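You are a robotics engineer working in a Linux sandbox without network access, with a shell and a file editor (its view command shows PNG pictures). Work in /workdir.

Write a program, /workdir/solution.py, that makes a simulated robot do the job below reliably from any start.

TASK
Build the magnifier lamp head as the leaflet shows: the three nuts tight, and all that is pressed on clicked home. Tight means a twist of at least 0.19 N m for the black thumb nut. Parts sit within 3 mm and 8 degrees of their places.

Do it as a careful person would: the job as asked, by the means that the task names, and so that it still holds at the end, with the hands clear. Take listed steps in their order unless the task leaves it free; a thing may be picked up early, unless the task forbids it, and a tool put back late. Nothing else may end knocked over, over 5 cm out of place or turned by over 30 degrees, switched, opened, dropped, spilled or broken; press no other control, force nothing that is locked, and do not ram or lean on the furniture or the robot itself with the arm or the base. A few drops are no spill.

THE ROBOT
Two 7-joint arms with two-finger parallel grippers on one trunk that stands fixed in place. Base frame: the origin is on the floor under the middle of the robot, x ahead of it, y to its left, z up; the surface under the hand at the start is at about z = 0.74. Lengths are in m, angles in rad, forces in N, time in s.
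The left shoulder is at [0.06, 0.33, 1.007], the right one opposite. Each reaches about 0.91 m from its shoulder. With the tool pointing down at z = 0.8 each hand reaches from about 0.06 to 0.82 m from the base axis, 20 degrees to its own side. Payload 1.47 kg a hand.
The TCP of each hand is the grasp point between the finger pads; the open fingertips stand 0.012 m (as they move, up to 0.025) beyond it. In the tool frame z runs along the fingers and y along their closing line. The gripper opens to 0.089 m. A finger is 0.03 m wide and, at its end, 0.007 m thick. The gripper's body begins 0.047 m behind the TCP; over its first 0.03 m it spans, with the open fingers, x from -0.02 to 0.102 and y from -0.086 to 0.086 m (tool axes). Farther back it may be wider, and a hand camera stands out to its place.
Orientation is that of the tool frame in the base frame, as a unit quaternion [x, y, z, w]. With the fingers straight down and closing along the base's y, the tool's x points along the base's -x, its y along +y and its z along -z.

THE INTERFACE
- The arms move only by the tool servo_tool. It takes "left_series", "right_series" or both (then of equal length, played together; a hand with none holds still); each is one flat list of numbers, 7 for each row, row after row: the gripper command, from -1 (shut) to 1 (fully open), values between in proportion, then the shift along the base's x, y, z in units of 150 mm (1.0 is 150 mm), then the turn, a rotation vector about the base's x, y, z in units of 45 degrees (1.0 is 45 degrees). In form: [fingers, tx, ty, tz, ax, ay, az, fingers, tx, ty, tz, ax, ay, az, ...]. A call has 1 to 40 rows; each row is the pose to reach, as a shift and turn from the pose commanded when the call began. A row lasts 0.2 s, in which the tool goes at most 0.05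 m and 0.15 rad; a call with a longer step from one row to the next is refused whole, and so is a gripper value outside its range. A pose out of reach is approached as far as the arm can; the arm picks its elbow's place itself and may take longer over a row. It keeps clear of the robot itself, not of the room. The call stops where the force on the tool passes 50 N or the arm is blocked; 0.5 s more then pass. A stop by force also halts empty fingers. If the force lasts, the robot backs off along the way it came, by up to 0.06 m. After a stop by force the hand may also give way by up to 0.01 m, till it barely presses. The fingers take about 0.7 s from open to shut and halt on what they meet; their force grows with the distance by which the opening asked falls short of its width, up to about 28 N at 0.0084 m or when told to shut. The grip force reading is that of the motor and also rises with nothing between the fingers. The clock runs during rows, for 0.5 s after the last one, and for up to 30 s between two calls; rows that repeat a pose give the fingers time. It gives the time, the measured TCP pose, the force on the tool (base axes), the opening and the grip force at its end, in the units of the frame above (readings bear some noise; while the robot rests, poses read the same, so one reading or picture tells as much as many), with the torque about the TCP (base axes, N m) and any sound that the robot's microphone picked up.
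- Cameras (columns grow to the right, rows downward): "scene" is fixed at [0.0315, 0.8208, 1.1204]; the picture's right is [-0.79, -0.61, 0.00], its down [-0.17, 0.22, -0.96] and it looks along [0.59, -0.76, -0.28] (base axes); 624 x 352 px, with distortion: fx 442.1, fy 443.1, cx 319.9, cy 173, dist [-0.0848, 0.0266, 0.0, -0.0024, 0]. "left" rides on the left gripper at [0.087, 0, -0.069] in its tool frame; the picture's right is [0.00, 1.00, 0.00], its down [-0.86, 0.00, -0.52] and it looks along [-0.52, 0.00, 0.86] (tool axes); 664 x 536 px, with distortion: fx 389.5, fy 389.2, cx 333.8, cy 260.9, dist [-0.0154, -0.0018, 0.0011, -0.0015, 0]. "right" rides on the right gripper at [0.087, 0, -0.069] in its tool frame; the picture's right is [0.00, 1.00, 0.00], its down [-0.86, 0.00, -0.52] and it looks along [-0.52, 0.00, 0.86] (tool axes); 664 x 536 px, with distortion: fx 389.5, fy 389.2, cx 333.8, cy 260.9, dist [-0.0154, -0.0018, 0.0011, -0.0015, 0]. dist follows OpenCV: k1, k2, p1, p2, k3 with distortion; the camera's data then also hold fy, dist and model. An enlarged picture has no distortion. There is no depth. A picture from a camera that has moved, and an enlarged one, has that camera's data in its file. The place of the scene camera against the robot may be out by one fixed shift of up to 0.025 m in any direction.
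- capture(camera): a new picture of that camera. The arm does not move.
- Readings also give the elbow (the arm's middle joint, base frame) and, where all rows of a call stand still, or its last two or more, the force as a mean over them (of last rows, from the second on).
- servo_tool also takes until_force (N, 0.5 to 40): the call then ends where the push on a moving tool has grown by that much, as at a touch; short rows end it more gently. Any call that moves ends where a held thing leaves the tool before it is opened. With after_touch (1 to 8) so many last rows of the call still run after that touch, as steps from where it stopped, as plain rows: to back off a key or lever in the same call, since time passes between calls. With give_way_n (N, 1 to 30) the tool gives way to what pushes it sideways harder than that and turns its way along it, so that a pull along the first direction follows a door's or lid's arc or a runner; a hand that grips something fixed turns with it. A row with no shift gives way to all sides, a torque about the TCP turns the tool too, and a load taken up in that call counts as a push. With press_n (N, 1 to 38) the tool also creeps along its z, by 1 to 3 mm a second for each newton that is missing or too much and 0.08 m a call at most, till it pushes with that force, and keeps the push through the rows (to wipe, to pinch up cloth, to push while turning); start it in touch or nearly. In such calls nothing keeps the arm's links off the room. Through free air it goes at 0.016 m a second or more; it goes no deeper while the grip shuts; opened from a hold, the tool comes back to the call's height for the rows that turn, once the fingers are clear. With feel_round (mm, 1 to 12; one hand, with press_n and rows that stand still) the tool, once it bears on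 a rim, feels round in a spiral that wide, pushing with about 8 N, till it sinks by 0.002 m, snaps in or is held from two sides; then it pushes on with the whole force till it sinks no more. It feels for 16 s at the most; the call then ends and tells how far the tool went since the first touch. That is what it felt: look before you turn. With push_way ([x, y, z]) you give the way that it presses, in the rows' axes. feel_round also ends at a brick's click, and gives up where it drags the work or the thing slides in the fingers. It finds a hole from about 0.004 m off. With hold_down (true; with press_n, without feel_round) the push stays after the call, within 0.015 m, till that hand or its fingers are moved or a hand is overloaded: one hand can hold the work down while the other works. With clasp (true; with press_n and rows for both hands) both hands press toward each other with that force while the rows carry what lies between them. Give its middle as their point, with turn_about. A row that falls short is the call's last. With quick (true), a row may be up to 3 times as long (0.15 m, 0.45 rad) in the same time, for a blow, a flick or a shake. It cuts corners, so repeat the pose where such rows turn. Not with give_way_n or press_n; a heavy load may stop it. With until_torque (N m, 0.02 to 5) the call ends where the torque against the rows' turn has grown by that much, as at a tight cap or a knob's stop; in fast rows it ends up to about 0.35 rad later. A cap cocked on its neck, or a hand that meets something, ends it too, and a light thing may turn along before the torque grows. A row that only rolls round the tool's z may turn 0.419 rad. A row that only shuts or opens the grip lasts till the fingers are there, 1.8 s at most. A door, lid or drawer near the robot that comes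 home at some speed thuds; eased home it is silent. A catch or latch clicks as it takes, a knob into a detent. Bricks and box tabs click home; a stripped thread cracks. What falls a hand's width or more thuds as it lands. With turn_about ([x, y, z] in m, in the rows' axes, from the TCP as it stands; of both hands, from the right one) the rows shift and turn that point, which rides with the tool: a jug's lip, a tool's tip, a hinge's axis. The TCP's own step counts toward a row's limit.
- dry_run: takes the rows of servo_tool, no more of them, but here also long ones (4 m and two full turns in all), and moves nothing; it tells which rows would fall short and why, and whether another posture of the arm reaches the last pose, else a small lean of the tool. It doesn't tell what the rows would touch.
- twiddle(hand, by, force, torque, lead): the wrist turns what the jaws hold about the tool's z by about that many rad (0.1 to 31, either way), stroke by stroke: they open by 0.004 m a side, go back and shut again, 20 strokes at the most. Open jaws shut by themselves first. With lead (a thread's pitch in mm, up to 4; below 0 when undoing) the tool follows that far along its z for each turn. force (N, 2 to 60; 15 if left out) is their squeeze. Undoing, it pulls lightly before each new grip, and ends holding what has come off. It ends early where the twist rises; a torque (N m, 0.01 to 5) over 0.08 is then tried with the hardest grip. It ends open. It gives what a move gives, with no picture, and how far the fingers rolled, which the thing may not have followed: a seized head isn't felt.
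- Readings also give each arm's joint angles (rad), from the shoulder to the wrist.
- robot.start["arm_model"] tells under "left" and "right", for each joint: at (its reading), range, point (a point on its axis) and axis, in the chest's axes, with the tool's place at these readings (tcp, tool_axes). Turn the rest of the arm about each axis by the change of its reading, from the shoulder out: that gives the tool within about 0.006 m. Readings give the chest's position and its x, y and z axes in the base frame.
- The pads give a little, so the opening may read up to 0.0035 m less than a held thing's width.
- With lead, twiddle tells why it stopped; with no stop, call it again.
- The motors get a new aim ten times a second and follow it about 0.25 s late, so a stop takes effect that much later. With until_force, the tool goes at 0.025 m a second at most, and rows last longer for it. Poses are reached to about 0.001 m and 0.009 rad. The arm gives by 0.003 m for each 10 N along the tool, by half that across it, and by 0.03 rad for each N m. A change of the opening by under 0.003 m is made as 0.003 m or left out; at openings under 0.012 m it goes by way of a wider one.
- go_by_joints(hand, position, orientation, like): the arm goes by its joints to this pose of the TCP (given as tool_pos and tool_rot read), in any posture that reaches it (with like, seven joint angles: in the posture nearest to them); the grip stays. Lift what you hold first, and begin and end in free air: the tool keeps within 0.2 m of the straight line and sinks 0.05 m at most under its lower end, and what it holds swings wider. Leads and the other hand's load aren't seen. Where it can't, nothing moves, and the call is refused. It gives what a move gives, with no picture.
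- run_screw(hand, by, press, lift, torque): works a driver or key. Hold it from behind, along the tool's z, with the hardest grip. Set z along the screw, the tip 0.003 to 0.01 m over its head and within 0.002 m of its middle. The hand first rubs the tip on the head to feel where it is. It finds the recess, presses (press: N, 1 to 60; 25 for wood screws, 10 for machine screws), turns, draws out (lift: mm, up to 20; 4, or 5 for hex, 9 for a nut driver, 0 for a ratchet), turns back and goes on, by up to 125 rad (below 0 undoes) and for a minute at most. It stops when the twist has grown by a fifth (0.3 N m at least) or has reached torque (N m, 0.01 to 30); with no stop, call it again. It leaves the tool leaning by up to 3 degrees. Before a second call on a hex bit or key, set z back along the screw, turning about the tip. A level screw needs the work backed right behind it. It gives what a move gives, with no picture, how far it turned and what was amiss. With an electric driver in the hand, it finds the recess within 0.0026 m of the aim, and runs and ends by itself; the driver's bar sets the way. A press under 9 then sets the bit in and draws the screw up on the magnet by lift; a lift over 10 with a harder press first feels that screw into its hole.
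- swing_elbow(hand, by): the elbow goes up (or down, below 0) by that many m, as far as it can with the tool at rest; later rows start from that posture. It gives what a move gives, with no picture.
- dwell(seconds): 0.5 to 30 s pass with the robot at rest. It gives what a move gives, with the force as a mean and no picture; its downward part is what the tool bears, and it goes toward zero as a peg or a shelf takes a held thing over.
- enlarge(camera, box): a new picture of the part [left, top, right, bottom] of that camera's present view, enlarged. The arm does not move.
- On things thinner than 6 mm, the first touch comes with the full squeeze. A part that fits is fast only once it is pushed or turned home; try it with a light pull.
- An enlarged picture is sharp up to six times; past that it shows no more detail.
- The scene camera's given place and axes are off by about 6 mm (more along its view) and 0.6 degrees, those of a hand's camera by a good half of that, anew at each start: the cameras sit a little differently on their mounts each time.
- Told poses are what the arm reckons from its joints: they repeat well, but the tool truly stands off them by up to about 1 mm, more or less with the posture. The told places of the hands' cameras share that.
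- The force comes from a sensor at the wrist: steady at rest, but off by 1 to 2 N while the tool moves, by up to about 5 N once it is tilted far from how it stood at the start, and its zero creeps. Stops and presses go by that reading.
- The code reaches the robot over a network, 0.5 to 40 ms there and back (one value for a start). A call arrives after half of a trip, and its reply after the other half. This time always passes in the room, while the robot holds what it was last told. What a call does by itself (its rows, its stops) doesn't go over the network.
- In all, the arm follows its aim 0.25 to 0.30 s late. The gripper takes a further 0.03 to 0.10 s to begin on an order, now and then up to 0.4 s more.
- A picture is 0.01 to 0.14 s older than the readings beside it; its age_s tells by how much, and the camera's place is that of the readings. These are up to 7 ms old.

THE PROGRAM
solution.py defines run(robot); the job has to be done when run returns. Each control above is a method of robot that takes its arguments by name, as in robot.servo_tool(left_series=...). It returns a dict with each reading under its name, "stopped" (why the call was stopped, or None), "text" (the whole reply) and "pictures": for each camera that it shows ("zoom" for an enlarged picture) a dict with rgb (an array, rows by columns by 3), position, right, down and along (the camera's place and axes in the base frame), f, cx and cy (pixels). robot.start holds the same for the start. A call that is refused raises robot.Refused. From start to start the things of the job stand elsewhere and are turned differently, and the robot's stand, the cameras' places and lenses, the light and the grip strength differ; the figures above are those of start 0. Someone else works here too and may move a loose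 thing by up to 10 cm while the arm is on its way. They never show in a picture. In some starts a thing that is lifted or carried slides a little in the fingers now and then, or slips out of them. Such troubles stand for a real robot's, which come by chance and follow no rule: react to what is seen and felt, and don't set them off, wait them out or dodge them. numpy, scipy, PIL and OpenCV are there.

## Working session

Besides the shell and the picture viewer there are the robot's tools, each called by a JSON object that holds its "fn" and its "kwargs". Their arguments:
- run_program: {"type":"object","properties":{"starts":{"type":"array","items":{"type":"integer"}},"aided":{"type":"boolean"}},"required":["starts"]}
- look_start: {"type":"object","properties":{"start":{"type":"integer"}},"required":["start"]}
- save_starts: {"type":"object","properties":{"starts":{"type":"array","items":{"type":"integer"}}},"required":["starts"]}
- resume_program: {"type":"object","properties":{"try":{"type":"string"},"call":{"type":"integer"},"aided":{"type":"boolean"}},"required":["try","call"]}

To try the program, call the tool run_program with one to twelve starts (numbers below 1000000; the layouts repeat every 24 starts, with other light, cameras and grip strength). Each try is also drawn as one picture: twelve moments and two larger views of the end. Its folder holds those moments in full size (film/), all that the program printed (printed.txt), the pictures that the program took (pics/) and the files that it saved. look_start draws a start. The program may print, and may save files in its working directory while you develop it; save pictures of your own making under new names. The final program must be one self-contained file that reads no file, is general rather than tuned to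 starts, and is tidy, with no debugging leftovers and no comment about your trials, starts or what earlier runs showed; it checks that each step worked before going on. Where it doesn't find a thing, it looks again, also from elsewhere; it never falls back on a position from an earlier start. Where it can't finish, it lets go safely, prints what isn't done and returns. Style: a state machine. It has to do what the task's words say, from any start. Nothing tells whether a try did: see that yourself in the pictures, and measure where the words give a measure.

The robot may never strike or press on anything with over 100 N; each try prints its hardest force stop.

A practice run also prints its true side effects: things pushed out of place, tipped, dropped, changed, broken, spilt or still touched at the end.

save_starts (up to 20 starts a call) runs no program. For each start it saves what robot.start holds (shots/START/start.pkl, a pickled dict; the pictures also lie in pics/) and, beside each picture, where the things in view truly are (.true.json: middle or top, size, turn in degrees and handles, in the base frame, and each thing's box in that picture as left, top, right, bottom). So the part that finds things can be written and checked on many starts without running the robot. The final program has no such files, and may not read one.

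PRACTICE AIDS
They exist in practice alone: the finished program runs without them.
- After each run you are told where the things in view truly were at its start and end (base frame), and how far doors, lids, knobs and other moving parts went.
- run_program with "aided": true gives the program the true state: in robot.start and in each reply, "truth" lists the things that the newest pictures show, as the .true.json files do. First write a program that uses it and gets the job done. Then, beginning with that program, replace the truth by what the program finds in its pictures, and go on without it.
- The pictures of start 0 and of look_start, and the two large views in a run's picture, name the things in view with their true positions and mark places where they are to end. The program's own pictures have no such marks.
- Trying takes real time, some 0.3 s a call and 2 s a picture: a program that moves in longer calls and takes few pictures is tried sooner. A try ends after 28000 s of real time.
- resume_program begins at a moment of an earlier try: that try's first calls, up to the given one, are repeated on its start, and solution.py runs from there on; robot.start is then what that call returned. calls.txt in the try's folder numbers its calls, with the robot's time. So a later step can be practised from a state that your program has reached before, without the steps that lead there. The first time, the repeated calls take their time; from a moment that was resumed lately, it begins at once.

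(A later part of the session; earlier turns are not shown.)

```bash
cd /workdir; cat src/d_arm.py src/e_bench.py
```

```text
# ---------------------------------------------------------------------------------------------
# The arms
# ---------------------------------------------------------------------------------------------

WIDE_OPEN = 0.0888
TRAVEL_Z = 0.862
LOAD_Z = 0.82
WRIST_BEHIND = 0.2468
WRIST_ASIDE = 0.076
WRIST_RADIUS = 0.064
WRIST_REACH = 0.649
TWIST_LIMIT = 175 * DEG
CRAMPED = 110 * DEG
COMPLIANCE = np.array([[0.3, 0, 0.18], [0, 0.22, 0], [0.18, 0, 0.48]]) * MM  # outward, aside, up


class Trouble(Exception):
    """A move or a look did not come out as it had to."""


class Arm:
    """One arm with its gripper and its camera."""

    def __init__(self, robot, side, readings):
        self.robot, self.side, self.readings = robot, side, readings
        self.sign = 1 if side == "left" else -1
        self.height_error = 0.0
        chest = Pose(readings["chest position"], np.transpose(readings["chest axes"]))
        self.shoulder = chest @ readings["arm_model"][side]["point"][0]
        picture = readings["pictures"][side]
        self.camera = Camera(self.pose.inverse() @ camera_pose(picture))
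        self.frame = View(picture, self.camera, self.pose, self.gap)
        self.first_pose, self.first_joints = self.pose, self.reading("joint angles")
        self.partner = None
        self.opening = WIDE_OPEN
        self.idle_torque = 0.0
        self.stopped = None
        self.snapped = False
        self.at_rest = True

    def reading(self, name):
        return np.array(self.readings[f"{self.side}_{name}"], float)

    @property
    def pose(self):
        rotation = Rotation.from_quat(self.reading("tool_rot"))
        return Pose(self.reading("tool_pos") - UP * self.height_error, rotation.as_matrix())

    @property
    def gap(self):
        return float(self.reading("finger_gap"))

    @property
    def force(self):
        return self.reading("contact_force")

    @property
    def torque(self):
        """The torque on the tool about the upright through its TCP."""
        return self.reading("torque")[2]

    @property
    def twist(self):
        """The last joint's angle, counted anticlockwise from above."""
        return self.sign * float(self.reading("joint angles")[6])

    # What the arm can reach

    def wrist(self, pose):
        return pose.p - WRIST_BEHIND * pose.R[:, 2] - self.shoulder

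    def slack(self, pose):
        """How much farther the arm could stretch with the tool at this pose."""
        along, out = pose.R[:, 2], self.wrist(pose)
        across = np.linalg.norm(out - (out @ along) * along)
        return WRIST_REACH - np.hypot(across - WRIST_ASIDE, out @ along)

    def neutral_yaw(self, pose):
        """About the yaw at which the last joint stands in the middle of its range."""
        forearm = heading(azimuth(self.wrist(pose))) - 0.3 * UP
        return azimuth(turn(-lean_and_yaw(pose.R)[0]) @ forearm)

    def twist_at(self, pose):
        return wrap(lean_and_yaw(pose.R)[1] - self.neutral_yaw(pose))

    def wrist_joint(self, pose, twist):
        """Where the wrist's middle is, which lies to one side of the tool's axis."""
        return pose @ (-WRIST_ASIDE * heading(twist) - WRIST_BEHIND * UP)

    def comfort(self, pose):
        """At least 0 where the pose is in reach; 1 where it is far from all limits."""
        return min(1.0, (self.slack(pose) - 4 * MM) / 0.04,
                   (np.hypot(*self.wrist(pose)[:2]) - 0.1) / 0.1,
                   (TWIST_LIMIT - 15 * DEG - abs(self.twist_at(pose))) / (70 * DEG))

    def can_reach(self, goals):
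        """Asks the robot whether the hand can travel to these poses one after the other."""
        self.partner.park()
        corners = [self.pose, self.overhead(self.pose)]
        for goal in goals:
            corners += [self.overhead(goal), goal, self.overhead(goal)]
        path = self.path(corners[:-1], stride=0.3, swing=0.8)[:40]
        try:
            reply = self.robot.dry_run(**self.series(path, self.pose))
        except self.robot.Refused:
            return False
        return "fall short" not in reply["text"]

    # Paths

    def drawn_in(self, pose, slack):
        """The pose, moved toward the shoulder until the arm has this much slack."""
        return pose.shifted(heading(azimuth(self.wrist(pose))) * min(self.slack(pose) - slack, 0))

    def overhead(self, pose):
        """The nearest pose in reach at the height for travelling."""
        if pose.p[2] >= TRAVEL_Z:
            return pose
        raised = pose.at_height(TRAVEL_Z + 0.04 * (pose.R[2, 2] > -0.6))
        return self.drawn_in(raised, min(self.slack(pose), 8 * MM))

    def path(self, corners, stride=0.045, swing=0.14):
        """Poses from corner to corner, turning the way that keeps the last joint in its range."""
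        poses, twist = [], self.twist
        for a, b in zip(corners, corners[1:]):
            (lean_a, yaw_a), (lean_b, yaw_b) = lean_and_yaw(a.R), lean_and_yaw(b.R)
            swivel = wrap(self.neutral_yaw(b) - self.neutral_yaw(a))
            roll = wrap(twist + yaw_b - yaw_a - swivel) - twist + swivel
            twist += roll - swivel
            count = max(np.linalg.norm(b.p - a.p) / stride,
                        np.hypot(1.2 * np.linalg.norm(lean_b - lean_a), roll) / swing, 1)
            poses += [Pose(a.p + t * (b.p - a.p),
                           turn(lean_a + t * (lean_b - lean_a)) @ attitude(yaw_a + t * roll))
                      for t in np.linspace(0, 1, int(np.ceil(count)) + 1)[1:]]
        return poses

    def rows(self, steps):
        fingers = float(np.clip(2 * self.opening / WIDE_OPEN - 1, -1, 1))
        return {f"{self.side}_series": [float(value) for shift, rotation in steps for value in
                                        (fingers, *(shift / 0.15), *(rotation / (np.pi / 4)))]}

    def still(self, rows):
        return self.rows([(np.zeros(3), np.zeros(3))] * rows)

    def series(self, path, start):
        """The rows of a path, whose turns go on smoothly past half a turn."""
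        steps, last = [], np.zeros(3)
        for pose in path:
            short = turn_vector(pose.R @ start.R.T)
            long = short * (1 - 2 * np.pi / max(np.linalg.norm(short), 1e-9))
            last = min(short, long, key=lambda vector: np.linalg.norm(vector - last))
            steps.append((pose.p - start.p, last))
        return self.rows(steps)

    # Moves

    def servo(self, series, **options):
        reply = self.robot.servo_tool(**series, **options)
        self.readings.update(reply)
        self.stopped, self.at_rest = reply["stopped"], False
        self.listen(reply)

    def listen(self, reply):
        heard = reply["text"].partition("heard")[2].partition("\n")[0]
        self.snapped = self.snapped or "snap" in heard or "click" in heard

    def rest(self):
        """Waits until the arm stands still, so that readings and pictures agree."""
        if not self.at_rest:
            reply = self.robot.dwell(seconds=0.5)
            self.readings.update(reply)
            self.listen(reply)
            self.at_rest = True

    def follow(self, path, **options):
        """Runs a path in calls of at most 40 rows and less than half a turn each."""
        start = self.pose
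        while path:
            turns = [np.linalg.norm(turn_vector(pose.R @ start.R.T)) for pose in path[:40]]
            count = next((i for i, angle in enumerate(turns) if angle > 2.9), len(turns))
            self.servo(self.series(path[:count], start), **options)
            if self.stopped:
                return
            start, path = path[count - 1], path[count:]

    def move(self, goal, stride=0.045, **options):
        self.follow(self.path([self.pose, goal], stride), **options)

    def shift(self, by, stride=0.045, **options):
        self.move(self.pose.shifted(by), stride, **options)

    def miss(self, goal):
        return (np.linalg.norm(goal.p - self.pose.p),
                np.linalg.norm(turn_vector(goal.R @ self.pose.R.T)))

    def is_at(self, goal):
        distance, angle = self.miss(goal)
        return not self.stopped and distance < 0.02 and angle < 0.1

    def expect(self, goal):
        if not self.is_at(goal):
            raise Trouble(f"the {self.side} hand did not get where it was sent")

    def rise(self):
        """Goes up to the height for travelling, straight up at first."""
        here = self.pose
        if here.p[2] < TRAVEL_Z - 4 * MM:
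            clear = here.at_height(min(here.p[2] + 0.025, TRAVEL_Z))
            self.follow(self.path([here, clear], 0.013) + self.path([clear, self.overhead(here)]))
            self.expect(self.overhead(here))

    def straighten(self):
        """Rises, and brings a tool that leans far upright without rolling it."""
        self.rise()
        if self.pose.R[2, 2] > -0.8:
            upright = Pose(self.pose.p, attitude(lean_and_yaw(self.pose.R)[1]))
            self.move(self.drawn_in(upright, 0.03))
        if np.abs(self.reading("joint angles")[[0, 2, 4]]).max() > CRAMPED:
            self.unwind()

    def unwind(self):
        """Gets the arm out of a cramped posture, back into the one in which it began."""
        self.move(Pose(self.first_pose.p, self.pose.R))
        self.readings.update(self.robot.go_by_joints(
            hand=self.side, position=self.first_pose.p.tolist(), like=self.first_joints.tolist(),
            orientation=Rotation.from_matrix(self.first_pose.R).as_quat().tolist()))

    def travel(self, goal):
        """Up, across at a safe height, and down to the goal."""
        self.rise()
        above = self.overhead(goal)
        self.move(above)
        if not self.is_at(above):
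            self.unwind()
            self.move(above)
        self.expect(above)
        if goal.R[2, 2] < -0.8 and abs(wrap(self.twist - self.twist_at(self.pose))) > 14 * DEG:
            self.readings.update(self.robot.swing_elbow(hand=self.side, by=0.15))
        if goal.p[2] < TRAVEL_Z:
            self.move(goal)
            self.expect(goal)

    def settle(self, goal, within=0.3 * MM):
        """Corrects the tool's place until it is this near to the goal, as seen from above."""
        for attempt in range(7):
            self.rest()
            off = apart(self.pose.p, goal.p) - within - attempt * 0.04 * MM
            distance, angle = self.miss(goal)
            if off < 0 and distance < within + 0.7 * MM and angle < 0.6 * DEG:
                return
            self.move(goal)
        if distance > 3 * MM or angle > 2 * DEG:
            raise Trouble(f"the {self.side} hand does not settle")

    def approach(self, goal, stride=4 * MM):
        """Goes to a pose close to things, and stops at once if it touches any."""
        for _ in range(3):
            self.move(goal, stride, until_force=5)
            if not self.stopped:
                break
        if self.miss(goal)[0] > (1.5 if self.stopped else 6) * MM:
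            raise Trouble(f"the {self.side} hand is held up on its way")

    def touch_down(self, depth, force):
        """Sinks by this much at the most, until the tool meets this force; tells if it did."""
        self.shift(-UP * depth, 1.5 * MM, until_force=force)
        self.rest()
        return self.stopped is not None

    @property
    def outward(self):
        return heading(azimuth(self.wrist(self.pose)))

    def push(self, forces):
        """Presses down with one force after the other until something snaps, and then eases off.

        An arm that presses also bends outward, so it aims inward and gives way sideways.
        """
        for force in forces:
            if not self.snapped:
                self.servo(self.still(4), press_n=force, give_way_n=3,
                           push_way=(-UP - 0.27 * self.outward).tolist())
        self.unload()

    def unload(self):
        """Gives way to the force on the tool until little of it is left."""
        axes = level(yaw=azimuth(self.outward)).R
        for _ in range(3):
            if np.linalg.norm(self.force) > 3.5:
                self.shift(0.8 * axes @ COMPLIANCE @ axes.T @ self.force)

    def grip(self, opening):
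        self.opening = opening
        self.servo(self.still(1))

    def roll(self, angle, pace=0.41, **options):
        """Turns the tool about its own axis; above 0 is anticlockwise as seen from above."""
        parts = np.linspace(0, 1, int(np.ceil(abs(angle) / pace)) + 1)[1:]
        self.servo(self.rows([(0 * UP, -self.pose.R[:, 2] * angle * t) for t in parts]), **options)

    def feel_height(self, point):
        """Corrects the told height by touching a point whose height is known."""
        goal = self.vantage(point, self.twist, tip_length(0.0))
        self.opening = 0.0
        self.travel(self.overhead(goal))
        self.approach(goal.shifted(UP * 7 * MM), 0.01)
        if not self.touch_down(14 * MM, 3):
            raise Trouble(f"the {self.side} hand does not feel the mat")
        self.height_error += self.pose.p[2] - goal.p[2] + 16 * MM * abs(goal.R[2, 0])
        self.rise()
        self.opening = WIDE_OPEN

    def park(self):
        home = self.shoulder + (0.25, 0.12 * self.sign, 0.0)
        if np.linalg.norm(self.pose.p - home) > 0.02:
            twist = np.clip(self.twist, -100 * DEG, 100 * DEG)
            self.travel(Pose(home, attitude(azimuth(home - self.shoulder) + twist)))

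    # Looks

    def look(self, centre=None, radius=None):
        """A picture of the whole view, or an enlarged one of a ball about this centre."""
        self.rest()
        frame = self.frame
        height, width = frame.rgb.shape[:2]
        box = np.array([0.0, 0.0, width, height])
        if centre is not None:
            point = (self.pose @ self.camera.mount @ self.camera.correction).inverse() @ centre
            half = np.minimum(frame.f * radius / point[2] * np.array([width / height, 1]),
                              box[2:] / 2)
            middle = np.clip(point[:2] / point[2] * frame.f + frame.c, half, box[2:] - half)
            box = np.concatenate([middle - half, middle + half])
        reply = self.robot.enlarge(camera=self.side, box=[int(round(edge)) for edge in box])
        return View(reply["pictures"]["zoom"], self.camera, self.pose, self.gap)

    def vantage(self, point, twist, distance):
        """A pose in reach whose tool axis runs through the point, leaning as little as it can."""
        outward = azimuth(point - self.shoulder)
        for lean in np.arange(0, 50, 4) * DEG:
            R = turn(np.cross(heading(outward), UP) * lean) @ attitude(outward + twist)
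            pose = Pose(point - distance * R[:, 2], R)
            if self.slack(pose.at_height(max(pose.p[2], TRAVEL_Z))) > 12 * MM:
                break
        return pose

    def look_round(self, point, radius, distance=0.085, twists=(-115, 0, 115)):
        """Enlarged pictures of a point from several sides."""
        twists = np.multiply(twists, DEG)[::1 if self.twist < 0 else -1]
        self.rise()
        self.opening = WIDE_OPEN
        self.travel(self.vantage(point, twists[0], distance))
        views = [self.look(point, radius)]
        for step in np.diff(twists):
            self.roll(step)
            views.append(self.look(point, radius))
        return views


# ---------------------------------------------------------------------------------------------
# What is known of the bench
# ---------------------------------------------------------------------------------------------

@dataclass(eq=False)
class Thing:
    """A loose part.  Until it has been seen from near by, only its middle may be known."""
    kind: Kind
    pose: Pose
    known: bool = True

    @property
    def middle(self):
        return self.pose @ self.kind.shape.middle

    def obstacle(self):
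        if self.known:
            return self.kind.shape, self.pose
        radius = self.kind.shape.radius / MM
        return Shape([Tube(0, radius + 1, -10, 1.6 * radius)]), self.pose.at_height(MAT_Z)


class Bench:
    """The mat, the leaflet behind it, the housing with what sits in it, and the loose parts."""

    def __init__(self, housing):
        self.housing = housing
        self.seated = {}
        self.things = []
        self.phantoms = []
        self.mat = self.leaflet = self.table = None

    def cover(self):
        """The shapes and poses of the parts that sit in the housing."""
        return [(seat.kind.shape, self.housing @ pose) for seat, pose in self.seated.items()]

    def scenery(self):
        return [(HOUSING, self.housing), *self.cover()]

    def obstacles(self, but=None):
        """All that is in the way; mere patches of colour in the housing are likely its own."""
        return [self.leaflet, *self.scenery(),
                *(thing.obstacle() for thing in self.things if thing is not but
                  and (thing.known or not self.in_housing(thing.middle)))]

    def in_housing(self, points):
        x, y, _ = np.moveaxis(self.housing.inverse() @ points / MM, -1, 0)
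        return (np.hypot(x, y) < 101) | ((abs(x - 140) < 45) & (abs(y) < 29))

    def above_ground(self, points):
        shape, pose = self.mat
        return np.minimum(points[..., 2] - TABLE_Z, shape.distance(pose.inverse() @ points))

    def room(self, points, but=None, enough=0.01):
        """How far each point is from the nearest obstacle, up to what is enough."""
        room = np.full(len(points), enough)
        for shape, pose in self.obstacles(but):
            near = np.linalg.norm(points - pose @ shape.middle, axis=1) < shape.radius + enough
            if near.any():
                room[near] = np.minimum(room[near], shape.distance(pose.inverse() @ points[near]))
        return room

    def clearance(self, points, but=None):
        """The least distance from the obstacles; below 0 also for points that graze the ground."""
        if self.above_ground(points).min() < 1 * MM:
            return -1 * MM
        return self.room(points, but).min()

    def wrist_clearance(self, middles):
        table = self.table.distance(self.mat[1].inverse() @ middles)
        return min(table.min(), self.room(middles, enough=0.1).min()) - WRIST_RADIUS

    def free_spots(self, thing):
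        """Places on the mat with room for the thing, and how much room there is to spare."""
        (shape, pose), radius = self.mat, thing.kind.shape.radius
        half = shape.solids[0].high[:2] - min(radius + 0.01, 0.07)
        grid = itertools.product(*(np.linspace(-h, h, int(h / 0.01)) for h in half), [4 * MM])
        spots = pose @ np.array(list(grid))
        spare = self.room(spots, thing, radius + 0.045) - radius
        free = (spare > (0.022 if thing.kind.small else 0.004)) & (
            np.linalg.norm(spots - self.housing.p, axis=1) > 0.1)
        return spots[free] - 4 * MM * UP, spare[free]

    def misfit(self, pose, seat):
        """How far a part at this pose is beside its seat, how high it is in mm, and its tilt."""
        inside = self.housing.inverse() @ pose
        return apart(inside.p, seat.pose().p), inside.p[2] / MM, inside.tilt

    def sits_in(self, thing, seat):
        beside, height, tilt = self.misfit(thing.pose, seat)
        return beside < 2.5 * MM and height < seat.entered and tilt < seat.kind.tilt_allowed

    def find_mat(self, views):
        chart = Chart(self.housing.p[:2] - (0.3, 0.55), self.housing.p[:2] + (0.35, 0.55))
        blue = chart.blend(views, MAT_Z, [view.painted(MAT_BLUE) for view in views]) > 0.5
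        blue = cv2.morphologyEx(blue.astype(np.uint8), cv2.MORPH_OPEN, np.ones((7, 7)))
        borders = cv2.findContours(blue, cv2.RETR_EXTERNAL, cv2.CHAIN_APPROX_NONE)[0]
        borders = [border for border in borders if cv2.contourArea(border) * chart.CELL ** 2 > 0.01]
        if not borders:
            raise Trouble("the mat is not in sight")
        cells = np.concatenate(borders)[:, 0]
        axes = level(yaw=wrap(cv2.minAreaRect(cells)[2] * DEG, np.pi / 2))
        points = (chart.points(MAT_Z)[cells[:, 1], cells[:, 0]] @ axes.R)[:, :2]
        low, high = (np.array([np.median(row[abs(row - end(row)) < 7 * MM]) for row in points.T])
                     for end in (np.min, np.max))
        self.lay_out(axes @ Pose((*(low + high) / 2, MAT_Z)), *((high - low) / 2 / MM + 2))

    def lay_out(self, pose, x, y):
        """Notes the mat, and what the arms keep out of: the leaflet and the neighbours' places."""
        self.mat = Shape([Block((-x, -y, -20), (x, y, 0))]), pose
        self.table = Shape([Block((-x - 60, -y - 50, -100), (x + 300, y + 50, 0)),
                            *(Block((-x - 100, side * (y + 50), -100), (x + 300, side * 1000, 70))
                              for side in (1, -1))])
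        self.leaflet = (Shape([Block((0, -240, -150), (300, 240, 0))]),
                        pose @ Pose((x * MM + 0.012, 0, TABLE_Z - MAT_Z), turn((0, -52 * DEG, 0))))

    def chart(self):
        shape, pose = self.mat
        half = shape.solids[0].high[:2] + 0.12
        return Chart(pose.p[:2] - half, pose.p[:2] + half)

    def on_table(self, points):
        """Which points are over the table, and not behind the leaflet's foot."""
        shape, pose = self.mat
        x, y, _ = np.moveaxis(pose.inverse() @ points, -1, 0)
        half_x, half_y, _ = shape.solids[0].high
        back = half_x + np.where(abs(y) < 0.24, 0.012, 0.07)
        return (-half_x - 0.026 < x) & (x < back) & (abs(y) < half_y + 0.06)

    def find_small(self, views, kind):
        """Small patches of the kind's colour, the likeliest first."""
        chart, z = self.chart(), MAT_Z + 5 * MM
        score = chart.blend(views, z, [view.painted(kind.paint) for view in views])
        score = cv2.GaussianBlur(score, (0, 0), 5 * MM / chart.CELL)
        score = cv2.morphologyEx(score, cv2.MORPH_TOPHAT,
                                 cv2.getStructuringElement(cv2.MORPH_ELLIPSE, (41, 41)))
        ground = chart.points(MAT_Z)
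        score = score * self.on_table(ground) * np.where(self.in_housing(ground), 0.5, 1)
        places = [np.append(place, z) for place, _ in chart.peaks(score, 0.2, 0.02, most=10)]
        alike = [(shape, pose) for shape, pose in self.obstacles() if shape in
                 [other.shape for other in KINDS if other.paint == kind.paint]]
        return [Thing(kind, Pose(place - kind.shape.middle), known=False) for place in places
                if all(shape.distance(pose.inverse() @ np.append(place[:2], pose.p[2] + 5 * MM))
                       > 8 * MM for shape, pose in alike)]

    def find_large(self, views, kind):
        def allowed(pose):
            return self.on_table(pose.p) and apart(pose.p, self.housing.p) > 0.02

        result = recognise_large(views, kind, self.chart(), self.scenery(), 0.3, allowed)
        return [Thing(kind, result.pose)] if result and result.share > 0.3 else []

    def take_stock(self, views, kinds):
        """Lists the loose parts of these kinds."""
        self.things = []
        for kind in sorted(kinds, key=lambda kind: kind.small):
            self.things += (self.find_small if kind.small else self.find_large)(views, kind)

    def has_twin(self, thing, middle):
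        """Whether the part at this place is on the list already."""
        return any(other is not thing and other.kind is thing.kind and other.known
                   and apart(other.middle, middle) < 5 * MM for other in self.things)

    def unknown_neighbours(self, thing):
        """The things that may be in the way of the fingers at this one."""
        return [other for other in self.things if not other.known
                and apart(other.middle, thing.middle) < 0.042 and not self.in_housing(other.middle)]

    def doubts(self, thing):
        """How often such a thing has been looked for there in vain."""
        return sum(other.kind is thing.kind and apart(other.middle, thing.middle) < 0.012
                   for other in self.phantoms)

    def in_seat(self, views, seat):
        """Fits of the seat's part, at the heights at which it may sit or hang in the seat."""
        kind, cover = seat.kind, self.scenery()
        heights = np.arange(seat.home, seat.mouth + 2, 3)
        fits = [fit(views, kind.shape, self.housing @ seat.pose(height), (2, 2, 3, 4, 4, 3),
                    (3, 2, 1.5, 1, 0.8, 0.7), cover) for height in heights]
        return [result for result in fits if paint_share(views, kind, result.pose) > 0.5]

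    def recognise(self, views, thing, seat=None):
        """The thing's pose in pictures from near by, or None if it is not there."""
        kind, cover = thing.kind, self.scenery()
        fits = self.in_seat(views, seat) if seat else []
        if thing.known and not seat:
            fits.append(fit(views, kind.shape, thing.pose, (5, 5, 5, 6, 6, 8),
                            (4, 3, 2, 1.5, 1, 0.8, 0.7), cover))
        if kind.small:
            fits.append(recognise_small(views, kind, thing.middle, cover))
        elif not fits or best_of(fits).share < 0.75:
            span = kind.shape.radius + 0.04
            chart = Chart(thing.middle[:2] - span, thing.middle[:2] + span)
            fits.append(recognise_large(views, kind, chart, cover, 0.6))
        best = best_of(filter(None, fits))
        return best.pose if best and best.share > 0.6 and best.matched > 50 else None

    def refit(self, views, held=()):
        """Corrects the housing's pose if it is near the known one; tells whether that was so."""
        hooded = any(seat.kind is HOOD for seat in self.seated)
        for wide in ((), (8, 6, 5, 4)):
            result = fit(views, HOODED_HOUSING if hooded else HOUSING, self.housing,
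                         (5, 5, 1.5, 0.2, 0.2, 5), (*wide, 3, 2, 1.5, 1, 0.8, 0.8),
                         [*self.cover(), *held])
            if result.share > 0.62 and result.matched > 30:
                self.housing = level(result.pose.p, result.pose.yaw)
                return True
        return False

    def locate(self, views, held=()):
        """Brings the housing's pose up to date from pictures taken over it."""
        if not self.refit(views, held):
            result = find_housing(views, self.housing, self.cover(), radius=0.12)
            if result is None:
                raise Trouble("the housing is not in sight")
            self.housing = level(result.pose.p, result.pose.yaw)
```

```bash
cd /workdir; cat src/f_plans.py src/b_parts.py
```

```text
# ---------------------------------------------------------------------------------------------
# The choice of grasps
# ---------------------------------------------------------------------------------------------

SPINS = np.arange(24) * 15 * DEG
PITCH_RANGE = -12 * DEG, 72 * DEG
TOPPLE_LIMIT = 24 * DEG
NUT_WIDTH = 24 * MM
STROKE = 64 * DEG
TOOL_BODY = Shape([Block((-20, -50, -77), (20, 50, -47)), Block((-32, -50, -120), (35, 50, -77)),
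                   Block((60, -25, -95), (105, 25, -47)), Block((-57, -25, -120), (-31, 25, -78)),
                   *(Tube(0, 48, z - 30, z) for z in range(-120, -300, -30))])


@functools.lru_cache(maxsize=None)
def tool_points(*gaps):
    """Points all over the tool, with its fingers at each of these openings."""
    return np.concatenate([TOOL_BODY.skin(16 * MM),
                           *(block.skin(max(4 * MM, (block.high - block.low).min() / 2))
                             for gap in gaps for block in fingers(gap).solids)])


def tool_at(corner, pitch, gap):
    """The tool's pose with the low corner of its fingertips at this point."""
    R = attitude(0.0, pitch)
    return Pose(corner - R @ (-16 * MM, 0, tip_length(gap)), R)


@dataclass
class Plan:
    """How an arm takes a thing, and what then.

    It goes to its seat with this spin, or else is set down where the finishers can take it.
    """
    arm: Arm
    thing: Thing
    grasp: Pose
    width: float
    opening: float
    merit: float
    spin: float = None
    release_pitch: float = 0.0
    finishers: list = None

    @property
    def pick(self):
        """The tool's pose at the thing; it leans a little where the arm is too short otherwise."""
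        tool = self.thing.pose @ self.grasp
        lean = np.clip((7 * MM - self.arm.slack(tool)) / WRIST_BEHIND, 0, 5 * DEG)
        if self.thing.kind.small or not lean:
            return tool
        tip = tool @ (UP * tip_length(self.width))
        R = turn(np.cross(heading(azimuth(self.arm.wrist(tool))), UP) * lean)
        return Pose(tip + R @ (tool.p - tip), R @ tool.R)


def shortlist(plans):
    """The best few plans of each arm, best first."""
    tried = collections.Counter()
    for plan in sorted(plans, key=lambda plan: -plan.merit):
        tried[plan.arm] += 1
        if tried[plan.arm] <= 6:
            yield plan


class Planner:
    def __init__(self, bench, arms):
        self.bench, self.arms = bench, arms
        self.balked = set()

    def rate(self, arm, tool, gaps, but=None, least=1 * MM):
        """From 0 to 2 for a pose in reach and clear of things, else minus infinity."""
        comfort = arm.comfort(tool)
        if comfort < 0:
            return -np.inf
        twists = arm.twist_at(tool) + DEG * np.array([-30, 0, 30])
        if tool.R[2, 2] > -0.75 and self.bench.wrist_clearance(
                np.array([arm.wrist_joint(tool, twist) for twist in twists])) < 0:
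            return -np.inf
        clearance = self.bench.clearance(tool @ tool_points(*gaps), but)
        return comfort + min(clearance / (5 * MM), 1) if clearance >= least else -np.inf

    def at_seat(self, seat, spin, grasp, height):
        return self.bench.housing @ seat.pose(height) @ level(yaw=spin) @ grasp

    def at_nut(self, seat, flip, swing=0.0):
        """The tool's pose round a nut, outward of it so that the fingers swing past the collar."""
        grasp = Pose((10 * MM, 0, tip_length(NUT_WIDTH)), attitude(flip))
        return self.at_seat(seat, azimuth(seat.at) + swing, grasp, seat.home + 6.7)

    def seatings(self, arm, seat, thing):
        """For each of the kind's grips: its grasp, its width, and its rating at each spin."""
        kind = seat.kind
        for pitch, *corner in kind.grips:
            width, point = kind.body.reach(corner)
            grasp = tool_at(point, pitch * DEG, width)
            spins = SPINS[::12] if kind.symmetry == 2 else SPINS
            ratings = {spin: self.rate(arm, self.at_seat(seat, spin, grasp, seat.clear_at),
                                       (width, width + kind.letting_go), thing) - pitch / 50
                       for spin in spins}
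            yield grasp, width, {spin: r for spin, r in ratings.items() if r > -np.inf}

    def to_seat(self, thing, seat, favourite):
        """The best plan that takes an upright thing straight to its seat, if there is one."""
        kind, plans, self.balked = thing.kind, [], set()
        if thing.pose.tilt > (6 if kind.small else 40) * DEG:
            return None
        for arm in self.arms:
            for grasp, width, seatings in self.seatings(arm, seat, thing):
                spins = SPINS[::12] if kind.symmetry == 2 else SPINS
                for spin in spins if seatings else ():
                    plan = Plan(arm, thing, level(yaw=spin) @ grasp, width, width + 11 * MM, 0.0)
                    pick = plan.pick
                    rating = self.rate(arm, pick, (width, plan.opening), thing, 1.5 * MM)
                    options = [
                        (there - 0.25 * abs(arm.twist_at(pick) - arm.twist_at(
                            self.at_seat(seat, other, grasp, seat.entered))), other - spin)
                        for other, there in seatings.items() if rating > -np.inf
                        if not kind.symmetry or abs(wrap((other - spin) * kind.symmetry)) < 0.01]
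                    if options:
                        there, plan.spin = max(options)
                        plan.merit = rating + there + arm.slack(pick) + 0.7 * (arm is favourite)
                        plans.append(plan)
        self.balked = {plan.arm for plan in plans}
        return next((plan for plan in shortlist(plans) if plan.arm.can_reach(
            [plan.pick, self.at_seat(seat, plan.spin, plan.grasp, seat.entered)])), None)

    def loose_grasps(self, thing):
        """Families of grasps from which the thing can be set down again.

        Gives for each whether the thing then stands, its grasps with their merits, best first,
        their width, and the tool's pitch at the release.
        """
        shape, up = thing.kind.shape, thing.pose.R[2]
        aside, deep = (grid.ravel() * MM for grid in
                       np.meshgrid(np.arange(-15, 16, 2.5), np.arange(-4, 14, 1.0)))
        shifts = np.column_stack([aside, 0 * aside, deep])
        bands = 10 * np.round(aside / (7.5 * MM)) + np.round(deep / (6 * MM))
        holds = [hold for hold in thing.kind.body.holds(up) if abs(hold.axis @ up) < 0.4]
        for hold, sign, pitch in itertools.product(holds, (1, -1), (-10, -5, 0, 5, 12, 22, 35)):
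            y = sign * hold.axis
            down = np.cross(y, np.cross(y, up))
            z = turn(y * pitch * DEG) @ down / np.linalg.norm(down)
            tip = UP * tip_length(hold.width)
            R = np.transpose([np.cross(y, z), y, z])
            base = Pose(hold.contacts.mean(axis=0) - R @ tip, R)
            inside = base.inverse() @ hold.contacts - tip - shifts[:, None]
            touching = (abs(inside[..., 0]) < 15 * MM) & (inside[..., 2] < -2 * MM)
            cover = touching.mean(axis=1)
            depth = -(inside[..., 2] * touching).sum(axis=1) / np.maximum(touching.sum(axis=1), 1)
            ends = np.array([tip + (x * MM, side * (hold.width / 2 + out * MM), 0) for side in (1, -1)
                             for x in range(-16, 17, 4) for out in (0, 12)])
            height = self.bench.above_ground(thing.pose @ base @ (ends + shifts[:, None])).min(axis=1)
            merits = (np.minimum(cover / 0.6, 1) + np.minimum(depth / (12 * MM), 0.5)
                      + np.minimum(height / (8 * MM), 0.3) - abs(aside) / 0.05 - abs(pitch) / 100)
            for quarters in (0, 1, -1) if abs(y[2]) < 0.5 else (None,):
                wanted = pitch * DEG if quarters is None else wrap(pitch_of(R) - quarters * 90 * DEG)
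                release = np.clip(wanted, *PITCH_RANGE)
                upward = attitude(0.0, release)[2]
                foot = (base.inverse() @ shape.points @ upward).min() - shifts @ upward
                usable = ((cover > 0.15) & (height > 1.8 * MM)
                          & ((tool_points(hold.width) @ upward).min() - foot > 2 * MM))
                if abs(wanted - release) < TOPPLE_LIMIT and usable.any():
                    order = np.flatnonzero(usable)[np.argsort(-merits[usable])]
                    firsts = order[np.sort(np.unique(bands[order], return_index=True)[1])]
                    grasps = [(merits[i] - 2 * abs(wanted - release), base @ Pose(shifts[i]))
                              for i in firsts]
                    yield quarters == 0, grasps, hold.width, release

    def feasible(self, arm, thing, grasps, width, release):
        """Plans for those grasps of a family that the arm can make."""
        for merit, grasp in grasps:
            plan = Plan(arm, thing, grasp, width, width + 10 * MM, merit, release_pitch=release)
            plan.merit += self.rate(arm, plan.pick, (width, plan.opening), thing, 1.5 * MM) / 2
            if plan.merit > -np.inf:
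                yield plan

    def to_rest(self, thing, seat):
        """The best plan that sets the thing down where and how it is easier to take."""
        finishers = [arm for arm in self.arms
                     if any(ratings for *_, ratings in self.seatings(arm, seat, thing))]
        if not finishers:
            raise Trouble(f"no hand can get to the seat of the {thing.kind.name}")
        finishers = [arm for arm in finishers if arm not in self.balked] or finishers
        families = sorted(self.loose_grasps(thing), key=lambda family: -family[1][0][0])
        for stands in (True, False):
            plans = []
            for (upright, *family), arm in itertools.product(families, self.arms):
                if upright == stands and len(plans) < 60:
                    plans += itertools.islice(self.feasible(arm, thing, *family), 2)
            for plan in shortlist(plans):
                plan.finishers = finishers
                if plan.arm.can_reach([plan.pick]) and next(self.rests(plan, [plan.pick]), None):
                    return plan
        return None

    def rests(self, plan, before=()):
        """Poses of the tool that set the thing on a free spot within the finishers' reach."""
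        arm, thing, shape = plan.arm, plan.thing, plan.thing.kind.shape
        spots, spare = self.bench.free_spots(thing)
        stretch = np.min([np.linalg.norm((spots - other.shoulder)[:, :2], axis=1)
                          for other in plan.finishers], axis=0)
        cost = (np.linalg.norm(spots - thing.middle, axis=1) - 5 * spare
                + 5 * np.maximum(stretch - 0.62, 0) + 5 * np.maximum(0.3 - stretch, 0))
        twist, asked, choices = arm.twist_at(plan.pick), 0, []
        for index in np.argsort(cost)[:150]:
            if any(apart(spots[index], other) < 0.03 for other in choices):
                continue
            choices.append(spots[index])
            options = []
            for yaw in SPINS:
                tool = Pose(R=attitude(yaw, plan.release_pitch))
                held = tool @ plan.grasp.inverse()
                tool.p = (spots[index] - (held @ shape.middle) * (1, 1, 0)
                          - UP * (held @ shape.points)[:, 2].min())
                outward = heading(azimuth(spots[index] - arm.shoulder))
                rating = self.rate(arm, tool, (plan.width, plan.opening), thing, 4 * MM)
                options.append((rating - 0.15 * abs(arm.twist_at(tool) - twist)
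                                + 0.7 * held.R[:, 2] @ outward, yaw, tool))
            for rating, _, tool in sorted(options, reverse=True)[:9:4]:
                if rating > 0.5:
                    if arm.can_reach([*before, tool]):
                        yield tool
                    asked += 1
            if asked > 8:
                return

    def for_press(self, thing, seat, arms):
        """An arm, and its pose with the fingertips on the seated part's top."""
        kind, options = seat.kind, []
        top = UP * kind.shape.solids[0].lid()[0, 2]
        for arm, pitch, spin in itertools.product(arms, (0, 12, 24, 36), SPINS):
            corner = top - (0 if pitch else 16 * MM, 0, 0)
            tool = self.at_seat(seat, spin, tool_at(corner, pitch * DEG, kind.straddle), seat.home)
            rating = self.rate(arm, tool, (kind.straddle,), thing, 2 * MM)
            options.append((rating - pitch / 30 - 0.1 * abs(arm.twist_at(tool) - arm.twist)
                            + 0.5 * (arm is arms[0]), len(options), arm, tool))
        for rating, _, arm, tool in sorted(options, reverse=True)[:8]:
            if rating > -np.inf and arm.can_reach([tool]):
                return arm, tool
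        raise Trouble(f"no hand can press the {kind.name} home")

    def for_drawing_near(self):
        """A small shift of the housing that lets a hand stand upright over each stud.

        It leaves room for the fingers at the loose parts, as far as that can be.
        """
        studs = [self.at_nut(seat, 0.0).p for seat in LEAFLET if seat.kind is NUT]
        others = [thing.obstacle() for thing in self.bench.things
                  if not self.bench.in_housing(thing.middle)]
        options = []
        for length, angle in itertools.product(np.arange(0, 42, 2) * MM, SPINS):
            shift = length * heading(angle)
            slack = min(max(arm.slack(Pose(stud + shift, attitude(0.0))) for arm in self.arms)
                        for stud in studs)
            if slack > (12 * MM if length else 8 * MM):
                if not length:
                    return None
                skin = self.bench.housing.shifted(shift) @ HOUSING.skin(0.015)
                rooms = [shape.distance(pose.inverse() @ skin).min() for shape, pose in others]
                crowding = sum(max(20 * MM - room, 0) + 3 * max(4 * MM - room, 0) for room in rooms)
                options.append((length + 2 * crowding, angle, shift))
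        if not options:
            raise Trouble("the housing is out of reach")
        return min(options)[2]


# ---------------------------------------------------------------------------------------------
# The parts, in mm.  Each stands on its own origin; the housing's neck points along its x.
# ---------------------------------------------------------------------------------------------

STUDS = [60 * heading(angle * DEG)[:2] for angle in (0, 120, 240)]
SOCKETS = [84 * heading(angle * DEG)[:2] for angle in (30, 150, 270, 330, 90, 210)]
DRIVER_BAY, FUSE_BAY, HOOD_SEAT = (131.3, 0), (163.2, 0), (143.4, 0)

HOUSING = Shape(
    [Tube(38.8, 101.1, 0, 8), Tube(97.8, 101.1, 0, 27.9), Tube(46.6, 49, 0, 19.8),
     Block((98, -29, 0), (183, 29, 7.8)), Block((183, -14, 0), (207, 14, 20)),
     *walls(DRIVER_BAY, 13.5, 16.5, 2.4, 14), *walls(FUSE_BAY, 5.4, 9.4, 2.4, 14),
     *(Tube(0, 2.3, 0, 17, (x, y)) for x in (112.1, 174.7) for y in (-18.4, 18.4)),
     *(Tube(9.4, 11.9, 0, 14.5, at) for at in SOCKETS),
     *(Tube(0, 5.9, 0, 28.6, at) for at in STUDS), *(Tube(0, 3, 0, 46, at) for at in STUDS)],
    [circle(101.1, 27.9, count=90), circle(97.8, 27.9, count=90), circle(97.8, 8, count=45),
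     circle(38.8, 7.8, count=30), circle(49, 19.9, count=30),
     *(circle(r, z, at, count) for at in SOCKETS
       for r, z, count in ((11.9, 14.5, 12), (11.9, 8, 16), (9.4, 8, 16), (3.1, 8.1, 10))),
     *(segment((102, y, 7), (183, y, 7), 14) for y in (-28.9, 28.9)),
     *(rectangle(x + wall, y + wall, z, at, 6) for wall, z in ((0, 8), (2.4, 8), (2.4, 14))
       for x, y, at in ((13.5, 16.5, DRIVER_BAY), (5.4, 9.4, FUSE_BAY)))])
HOODED_HOUSING = Shape(HOUSING.solids, [HOUSING.edges, rectangle(37.4, 24.5, 34.6, HOOD_SEAT, 16)])


@dataclass(frozen=True)
class Paint:
    """A colour: hue and its spread in degrees, and ranges of saturation and of brightness.

    A brightness of 1 is that of the picture as a whole.
    """
    hue: float = 0.0
    spread: float = 181.0
    saturation: tuple = (0.0, 1.0)
    brightness: tuple = (0.0, np.inf)


BLACK = Paint(saturation=(0, 0.3), brightness=(0, 0.6))
PALE = Paint(saturation=(0, 0.25), brightness=(0.7, np.inf))
MAT_BLUE = Paint(213, 20, (0.25, 1))
MAT_RGB = np.array([76.0, 96.0, 121.0])


@dataclass
class Hold:
    """Where two fingers can take a part: between contacts that lie a width apart along an axis."""
    axis: np.ndarray
    width: float
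    contacts: np.ndarray


@dataclass(frozen=True)
class Round:
    """The body of a part that is taken across its diameter or by its ends."""
    radius: float
    bottom: float
    top: float

    def holds(self, up):
        line = np.linspace(self.bottom, self.top, 12)[:, None] * UP * MM
        spins = np.arange(12) * 15 * DEG if up[2] > 0.99 else [azimuth(up) + np.pi / 2]
        end = circle(0.4 * self.radius, self.top / 2, count=12)[:, :3]
        return [*(Hold(heading(spin), 2 * self.radius * MM, line) for spin in spins),
                Hold(UP, self.top * MM, end)]

    def reach(self, corner):
        """The middle between the fingers when the tool's x points along the part's x."""
        return 2 * self.radius * MM, np.array([corner[0], 0, corner[1]]) * MM


@dataclass(frozen=True)
class Box:
    """The body of a part that is taken by two opposite faces."""
    size: tuple

    def holds(self, up):
        size = np.multiply(self.size, MM)
        grid = np.array(list(itertools.product(np.linspace(-0.4, 0.4, 5), repeat=3))) * size
        return [Hold(axis, size[i], grid[grid[:, i] == 0] + UP * size / 2)
                for i, axis in enumerate(np.eye(3))]

    def reach(self, corner):
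        return self.size[1] * MM, np.array([corner[0], 0, corner[1]]) * MM


@dataclass(frozen=True)
class Ring:
    """The wall of a part that is pinched: the pads touch it as if it were this thick."""
    radius: float
    thickness: float
    bottom: float
    top: float

    def holds(self, up):
        patch = np.array([(self.radius, y, z) for y in (-12, 0, 12)
                          for z in np.linspace(self.bottom, self.top, 6)]) * MM
        return [Hold(heading(spin), self.thickness * MM, level(yaw=spin) @ patch)
                for spin in np.arange(24) * 15 * DEG]

    def reach(self, corner):
        return self.thickness * MM, np.array([corner[0], self.radius, corner[1]]) * MM


class Fixing(enum.Enum):
    LAID = enum.auto()
    SCREWED = enum.auto()
    PRESSED = enum.auto()
    PRESSED_BY_BOTH = enum.auto()


@dataclass(frozen=True, eq=False)
class Kind:
    """A kind of part.

    symmetry: how many turns about its z look and fit alike; 0 for a round part.
    grips: ways to hold it while it is put in, as the tool's pitch in degrees and the x and z
    of the fingertips' low corner on the part.
    straddle: the opening of the fingers while they press on its top.
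    """
    name: str
    shape: Shape
    paint: Paint
    body: object
    symmetry: int
    grips: tuple
    fixing: Fixing
    straddle: float = 0.0
    letting_go: float = 6 * MM

    @property
    def small(self):
        return self.shape.radius < 0.03

    @property
    def tilt_allowed(self):
        return (8 if self.small else 3) * DEG


def bulb(name, paint):
    shape = Shape([Tube(0, 9, 0, 18.1)], [circle(6, 18.1, count=24)],
                  lathed((7.8, 0), (9, 1.2), (9, 17.05), (7.95, 18.1), (3, 18.5)))
    grips = (0, -10.5, 9), (0, -21.5, 9), (10, -21, 8), (20, -15, 8)
    return Kind(name, shape, paint, Round(9, 1.2, 17.5), 0, grips, Fixing.PRESSED)


CUSHION = Kind(
    "cushion ring",
    Shape([Tube(39.4, 45.1, 0, 9)], [circle(39.4, 9), circle(39.4, 0)],
          lathed((43.8, 0), (45.08, 1.3), (45.08, 8), (44.1, 9))),
    BLACK, Ring(40.5, 7.6, 0, 9), 0, ((0, -16, 3.3),), Fixing.LAID)
LENS = Kind(
    "magnifier lens",
    Shape([Tube(40.3, 45.07, 0, 15), Tube(0, 45, 0, 4)], [circle(40.3, 15), circle(45.07, 15)],
          lathed((45.07, 1.5), (45.07, 15))),
    PALE, Ring(41, 6.7, 4, 15), 0, ((0, -16, 8),), Fixing.LAID)
CLAMP = Kind(
    "clamp ring",
    Shape([Tube(40.35, 44.05, 0, 12.5), Tube(40.35, 48.8, 0, 2.4),
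           *(Tube(3.55, 9.35, 0, 2.4, at) for at in STUDS)],
          [circle(40.35, 12.5), circle(44.05, 12.5), circle(40.35, 0),
           *(circle(3.55, 2.4, at, 16) for at in STUDS),
           *(circle(9.35, 2.4, at, 12, (angle - 80, angle + 80))
             for at, angle in zip(STUDS, (0, 120, 240)))]),
    Paint(178, 16, (0.35, 1)), Ring(40.6, 5.6, 2.4, 12.5), 3, ((0, -16, 5),), Fixing.LAID)
NUT = Kind(
    "thumb nut",
    Shape([Tube(0, 12.33, 4.1, 14), Tube(0, 7.33, 0, 4.2)],
          [circle(3.23, 14, count=12), circle(7.33, 0, count=16), circle(12.33, 14, count=24),
           circle(12.33, 4.1, count=24)],
          lathed((7.33, 0), (12.33, 4.1), (12.33, 14))),
    BLACK, Round(12.2, 4.1, 14), 0, ((0, -16, 7),), Fixing.SCREWED)
YELLOW_BULB = bulb("yellow bulb unit", Paint(49, 11, (0.35, 1)))
PURPLE_BULB = bulb("purple bulb unit", Paint(265, 22, (0.2, 1)))
FUSE = Kind(
    "fuse",
    Shape([Block((-5.05, -9, 0), (5.05, 9, 19))],
          [circle(1.5, 19, (0, y), 10) for y in (-5, 5)], rounded_box(10.1, 18, 19, 1.2)),
    Paint(-6, 17, (0.3, 1)), Box((10.1, 18, 19)), 2,
    ((0, -16, 10), (15, -9, 9.5), (25, -8, 9), (35, -7, 8.5)), Fixing.PRESSED)
DRIVER = Kind(
    "lamp driver",
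    Shape([Block((-13.05, -16, 0), (13.05, 16, 21.2))],
          [segment((-8, y + side, 21.2), (8, y + side, 21.2), 4)
           for y in (-9, -3, 3, 9) for side in (-1.1, 1.1)], rounded_box(26.1, 32, 21.2, 1.4)),
    Paint(123, 27, (0.22, 1)), Box((26.1, 32, 21.2)), 2,
    ((0, -16, 11), (15, -11, 9), (25, -10, 8.5)), Fixing.PRESSED)
HOOD = Kind(
    "neck hood",
    Shape([Block((-37.4, -24.5, 0), (37.4, 24.5, 26)), Tube(0, 2.4, 0, 36.4)],
          [rectangle(37.4, 24.5, 26, count=12), rectangle(37.4, 24.5, 0, count=8)]),
    PALE, Box((74.8, 49, 26)), 2, ((0, -16, 12), (15, -14, 9), (25, -12, 7), (35, -10, 6)),
    Fixing.PRESSED, straddle=18 * MM)
KNOB = Kind(
    "dimmer knob",
    Shape([Tube(0, 9, 0, 15.4), Tube(0, 10.64, 0, 13.8)],
          [circle(9, 15.4, count=12), circle(10.64, 13.8, count=24), circle(2.6, 0, count=16)],
          lathed((10.9, 0), (10.64, 13.8), (9, 15.4))),
    Paint(22, 8, (0.6, 1)), Round(10.7, 0.5, 14), 0,
    ((0, -16, 5), (15, -9, 3), (25, -7, 2.5), (35, -6, 2)), Fixing.PRESSED)
DIFFUSER = Kind(
    "diffuser ring",
    Shape([Tube(76, 79, 6, 19), Tube(76, 105, 6, 9), Tube(102, 105, 0, 9)],
          [circle(76, 19, count=72), circle(76, 6, count=72)],
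          lathed((105, 0), (105, 7.8), (104, 9))),
    PALE, Ring(76.8, 4.2, 9, 19), 0, ((0, -16, 11.5),), Fixing.PRESSED_BY_BOTH)


@dataclass(frozen=True, eq=False)
class Seat:
    """A part's place in the housing.

    Its foot first meets something at the height mouth, has surely gone in below the height
    entered, and ends at the height home.
    """
    kind: Kind
    at: tuple
    mouth: float
    entered: float
    home: float

    @property
    def clear_at(self):
        """The height down to which the fingers have to be able to bring it."""
        return self.home if self.kind.fixing is Fixing.PRESSED else self.entered

    def pose(self, height=None):
        return Pose(np.array([*self.at, self.home if height is None else height]) * MM)


LEAFLET = [Seat(CUSHION, (0, 0), 19.8, 18, 8), Seat(LENS, (0, 0), 19.8, 18.6, 17),
           Seat(CLAMP, (0, 0), 46, 36, 32), *(Seat(NUT, at, 46, 43, 34.8) for at in STUDS),
           *(Seat(YELLOW_BULB, at, 16, 14.7, 8) for at in SOCKETS[:3]),
           *(Seat(PURPLE_BULB, at, 16, 14.7, 8) for at in SOCKETS[3:]),
           Seat(FUSE, FUSE_BAY, 14, 11.5, 8), Seat(DRIVER, DRIVER_BAY, 14, 11.5, 8),
           Seat(HOOD, HOOD_SEAT, 30, 15, 8.6), Seat(KNOB, HOOD_SEAT, 44.4, 42, 36),
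           Seat(DIFFUSER, (0, 0), 28, 26, 22)]
KINDS = list(dict.fromkeys(seat.kind for seat in LEAFLET))
```

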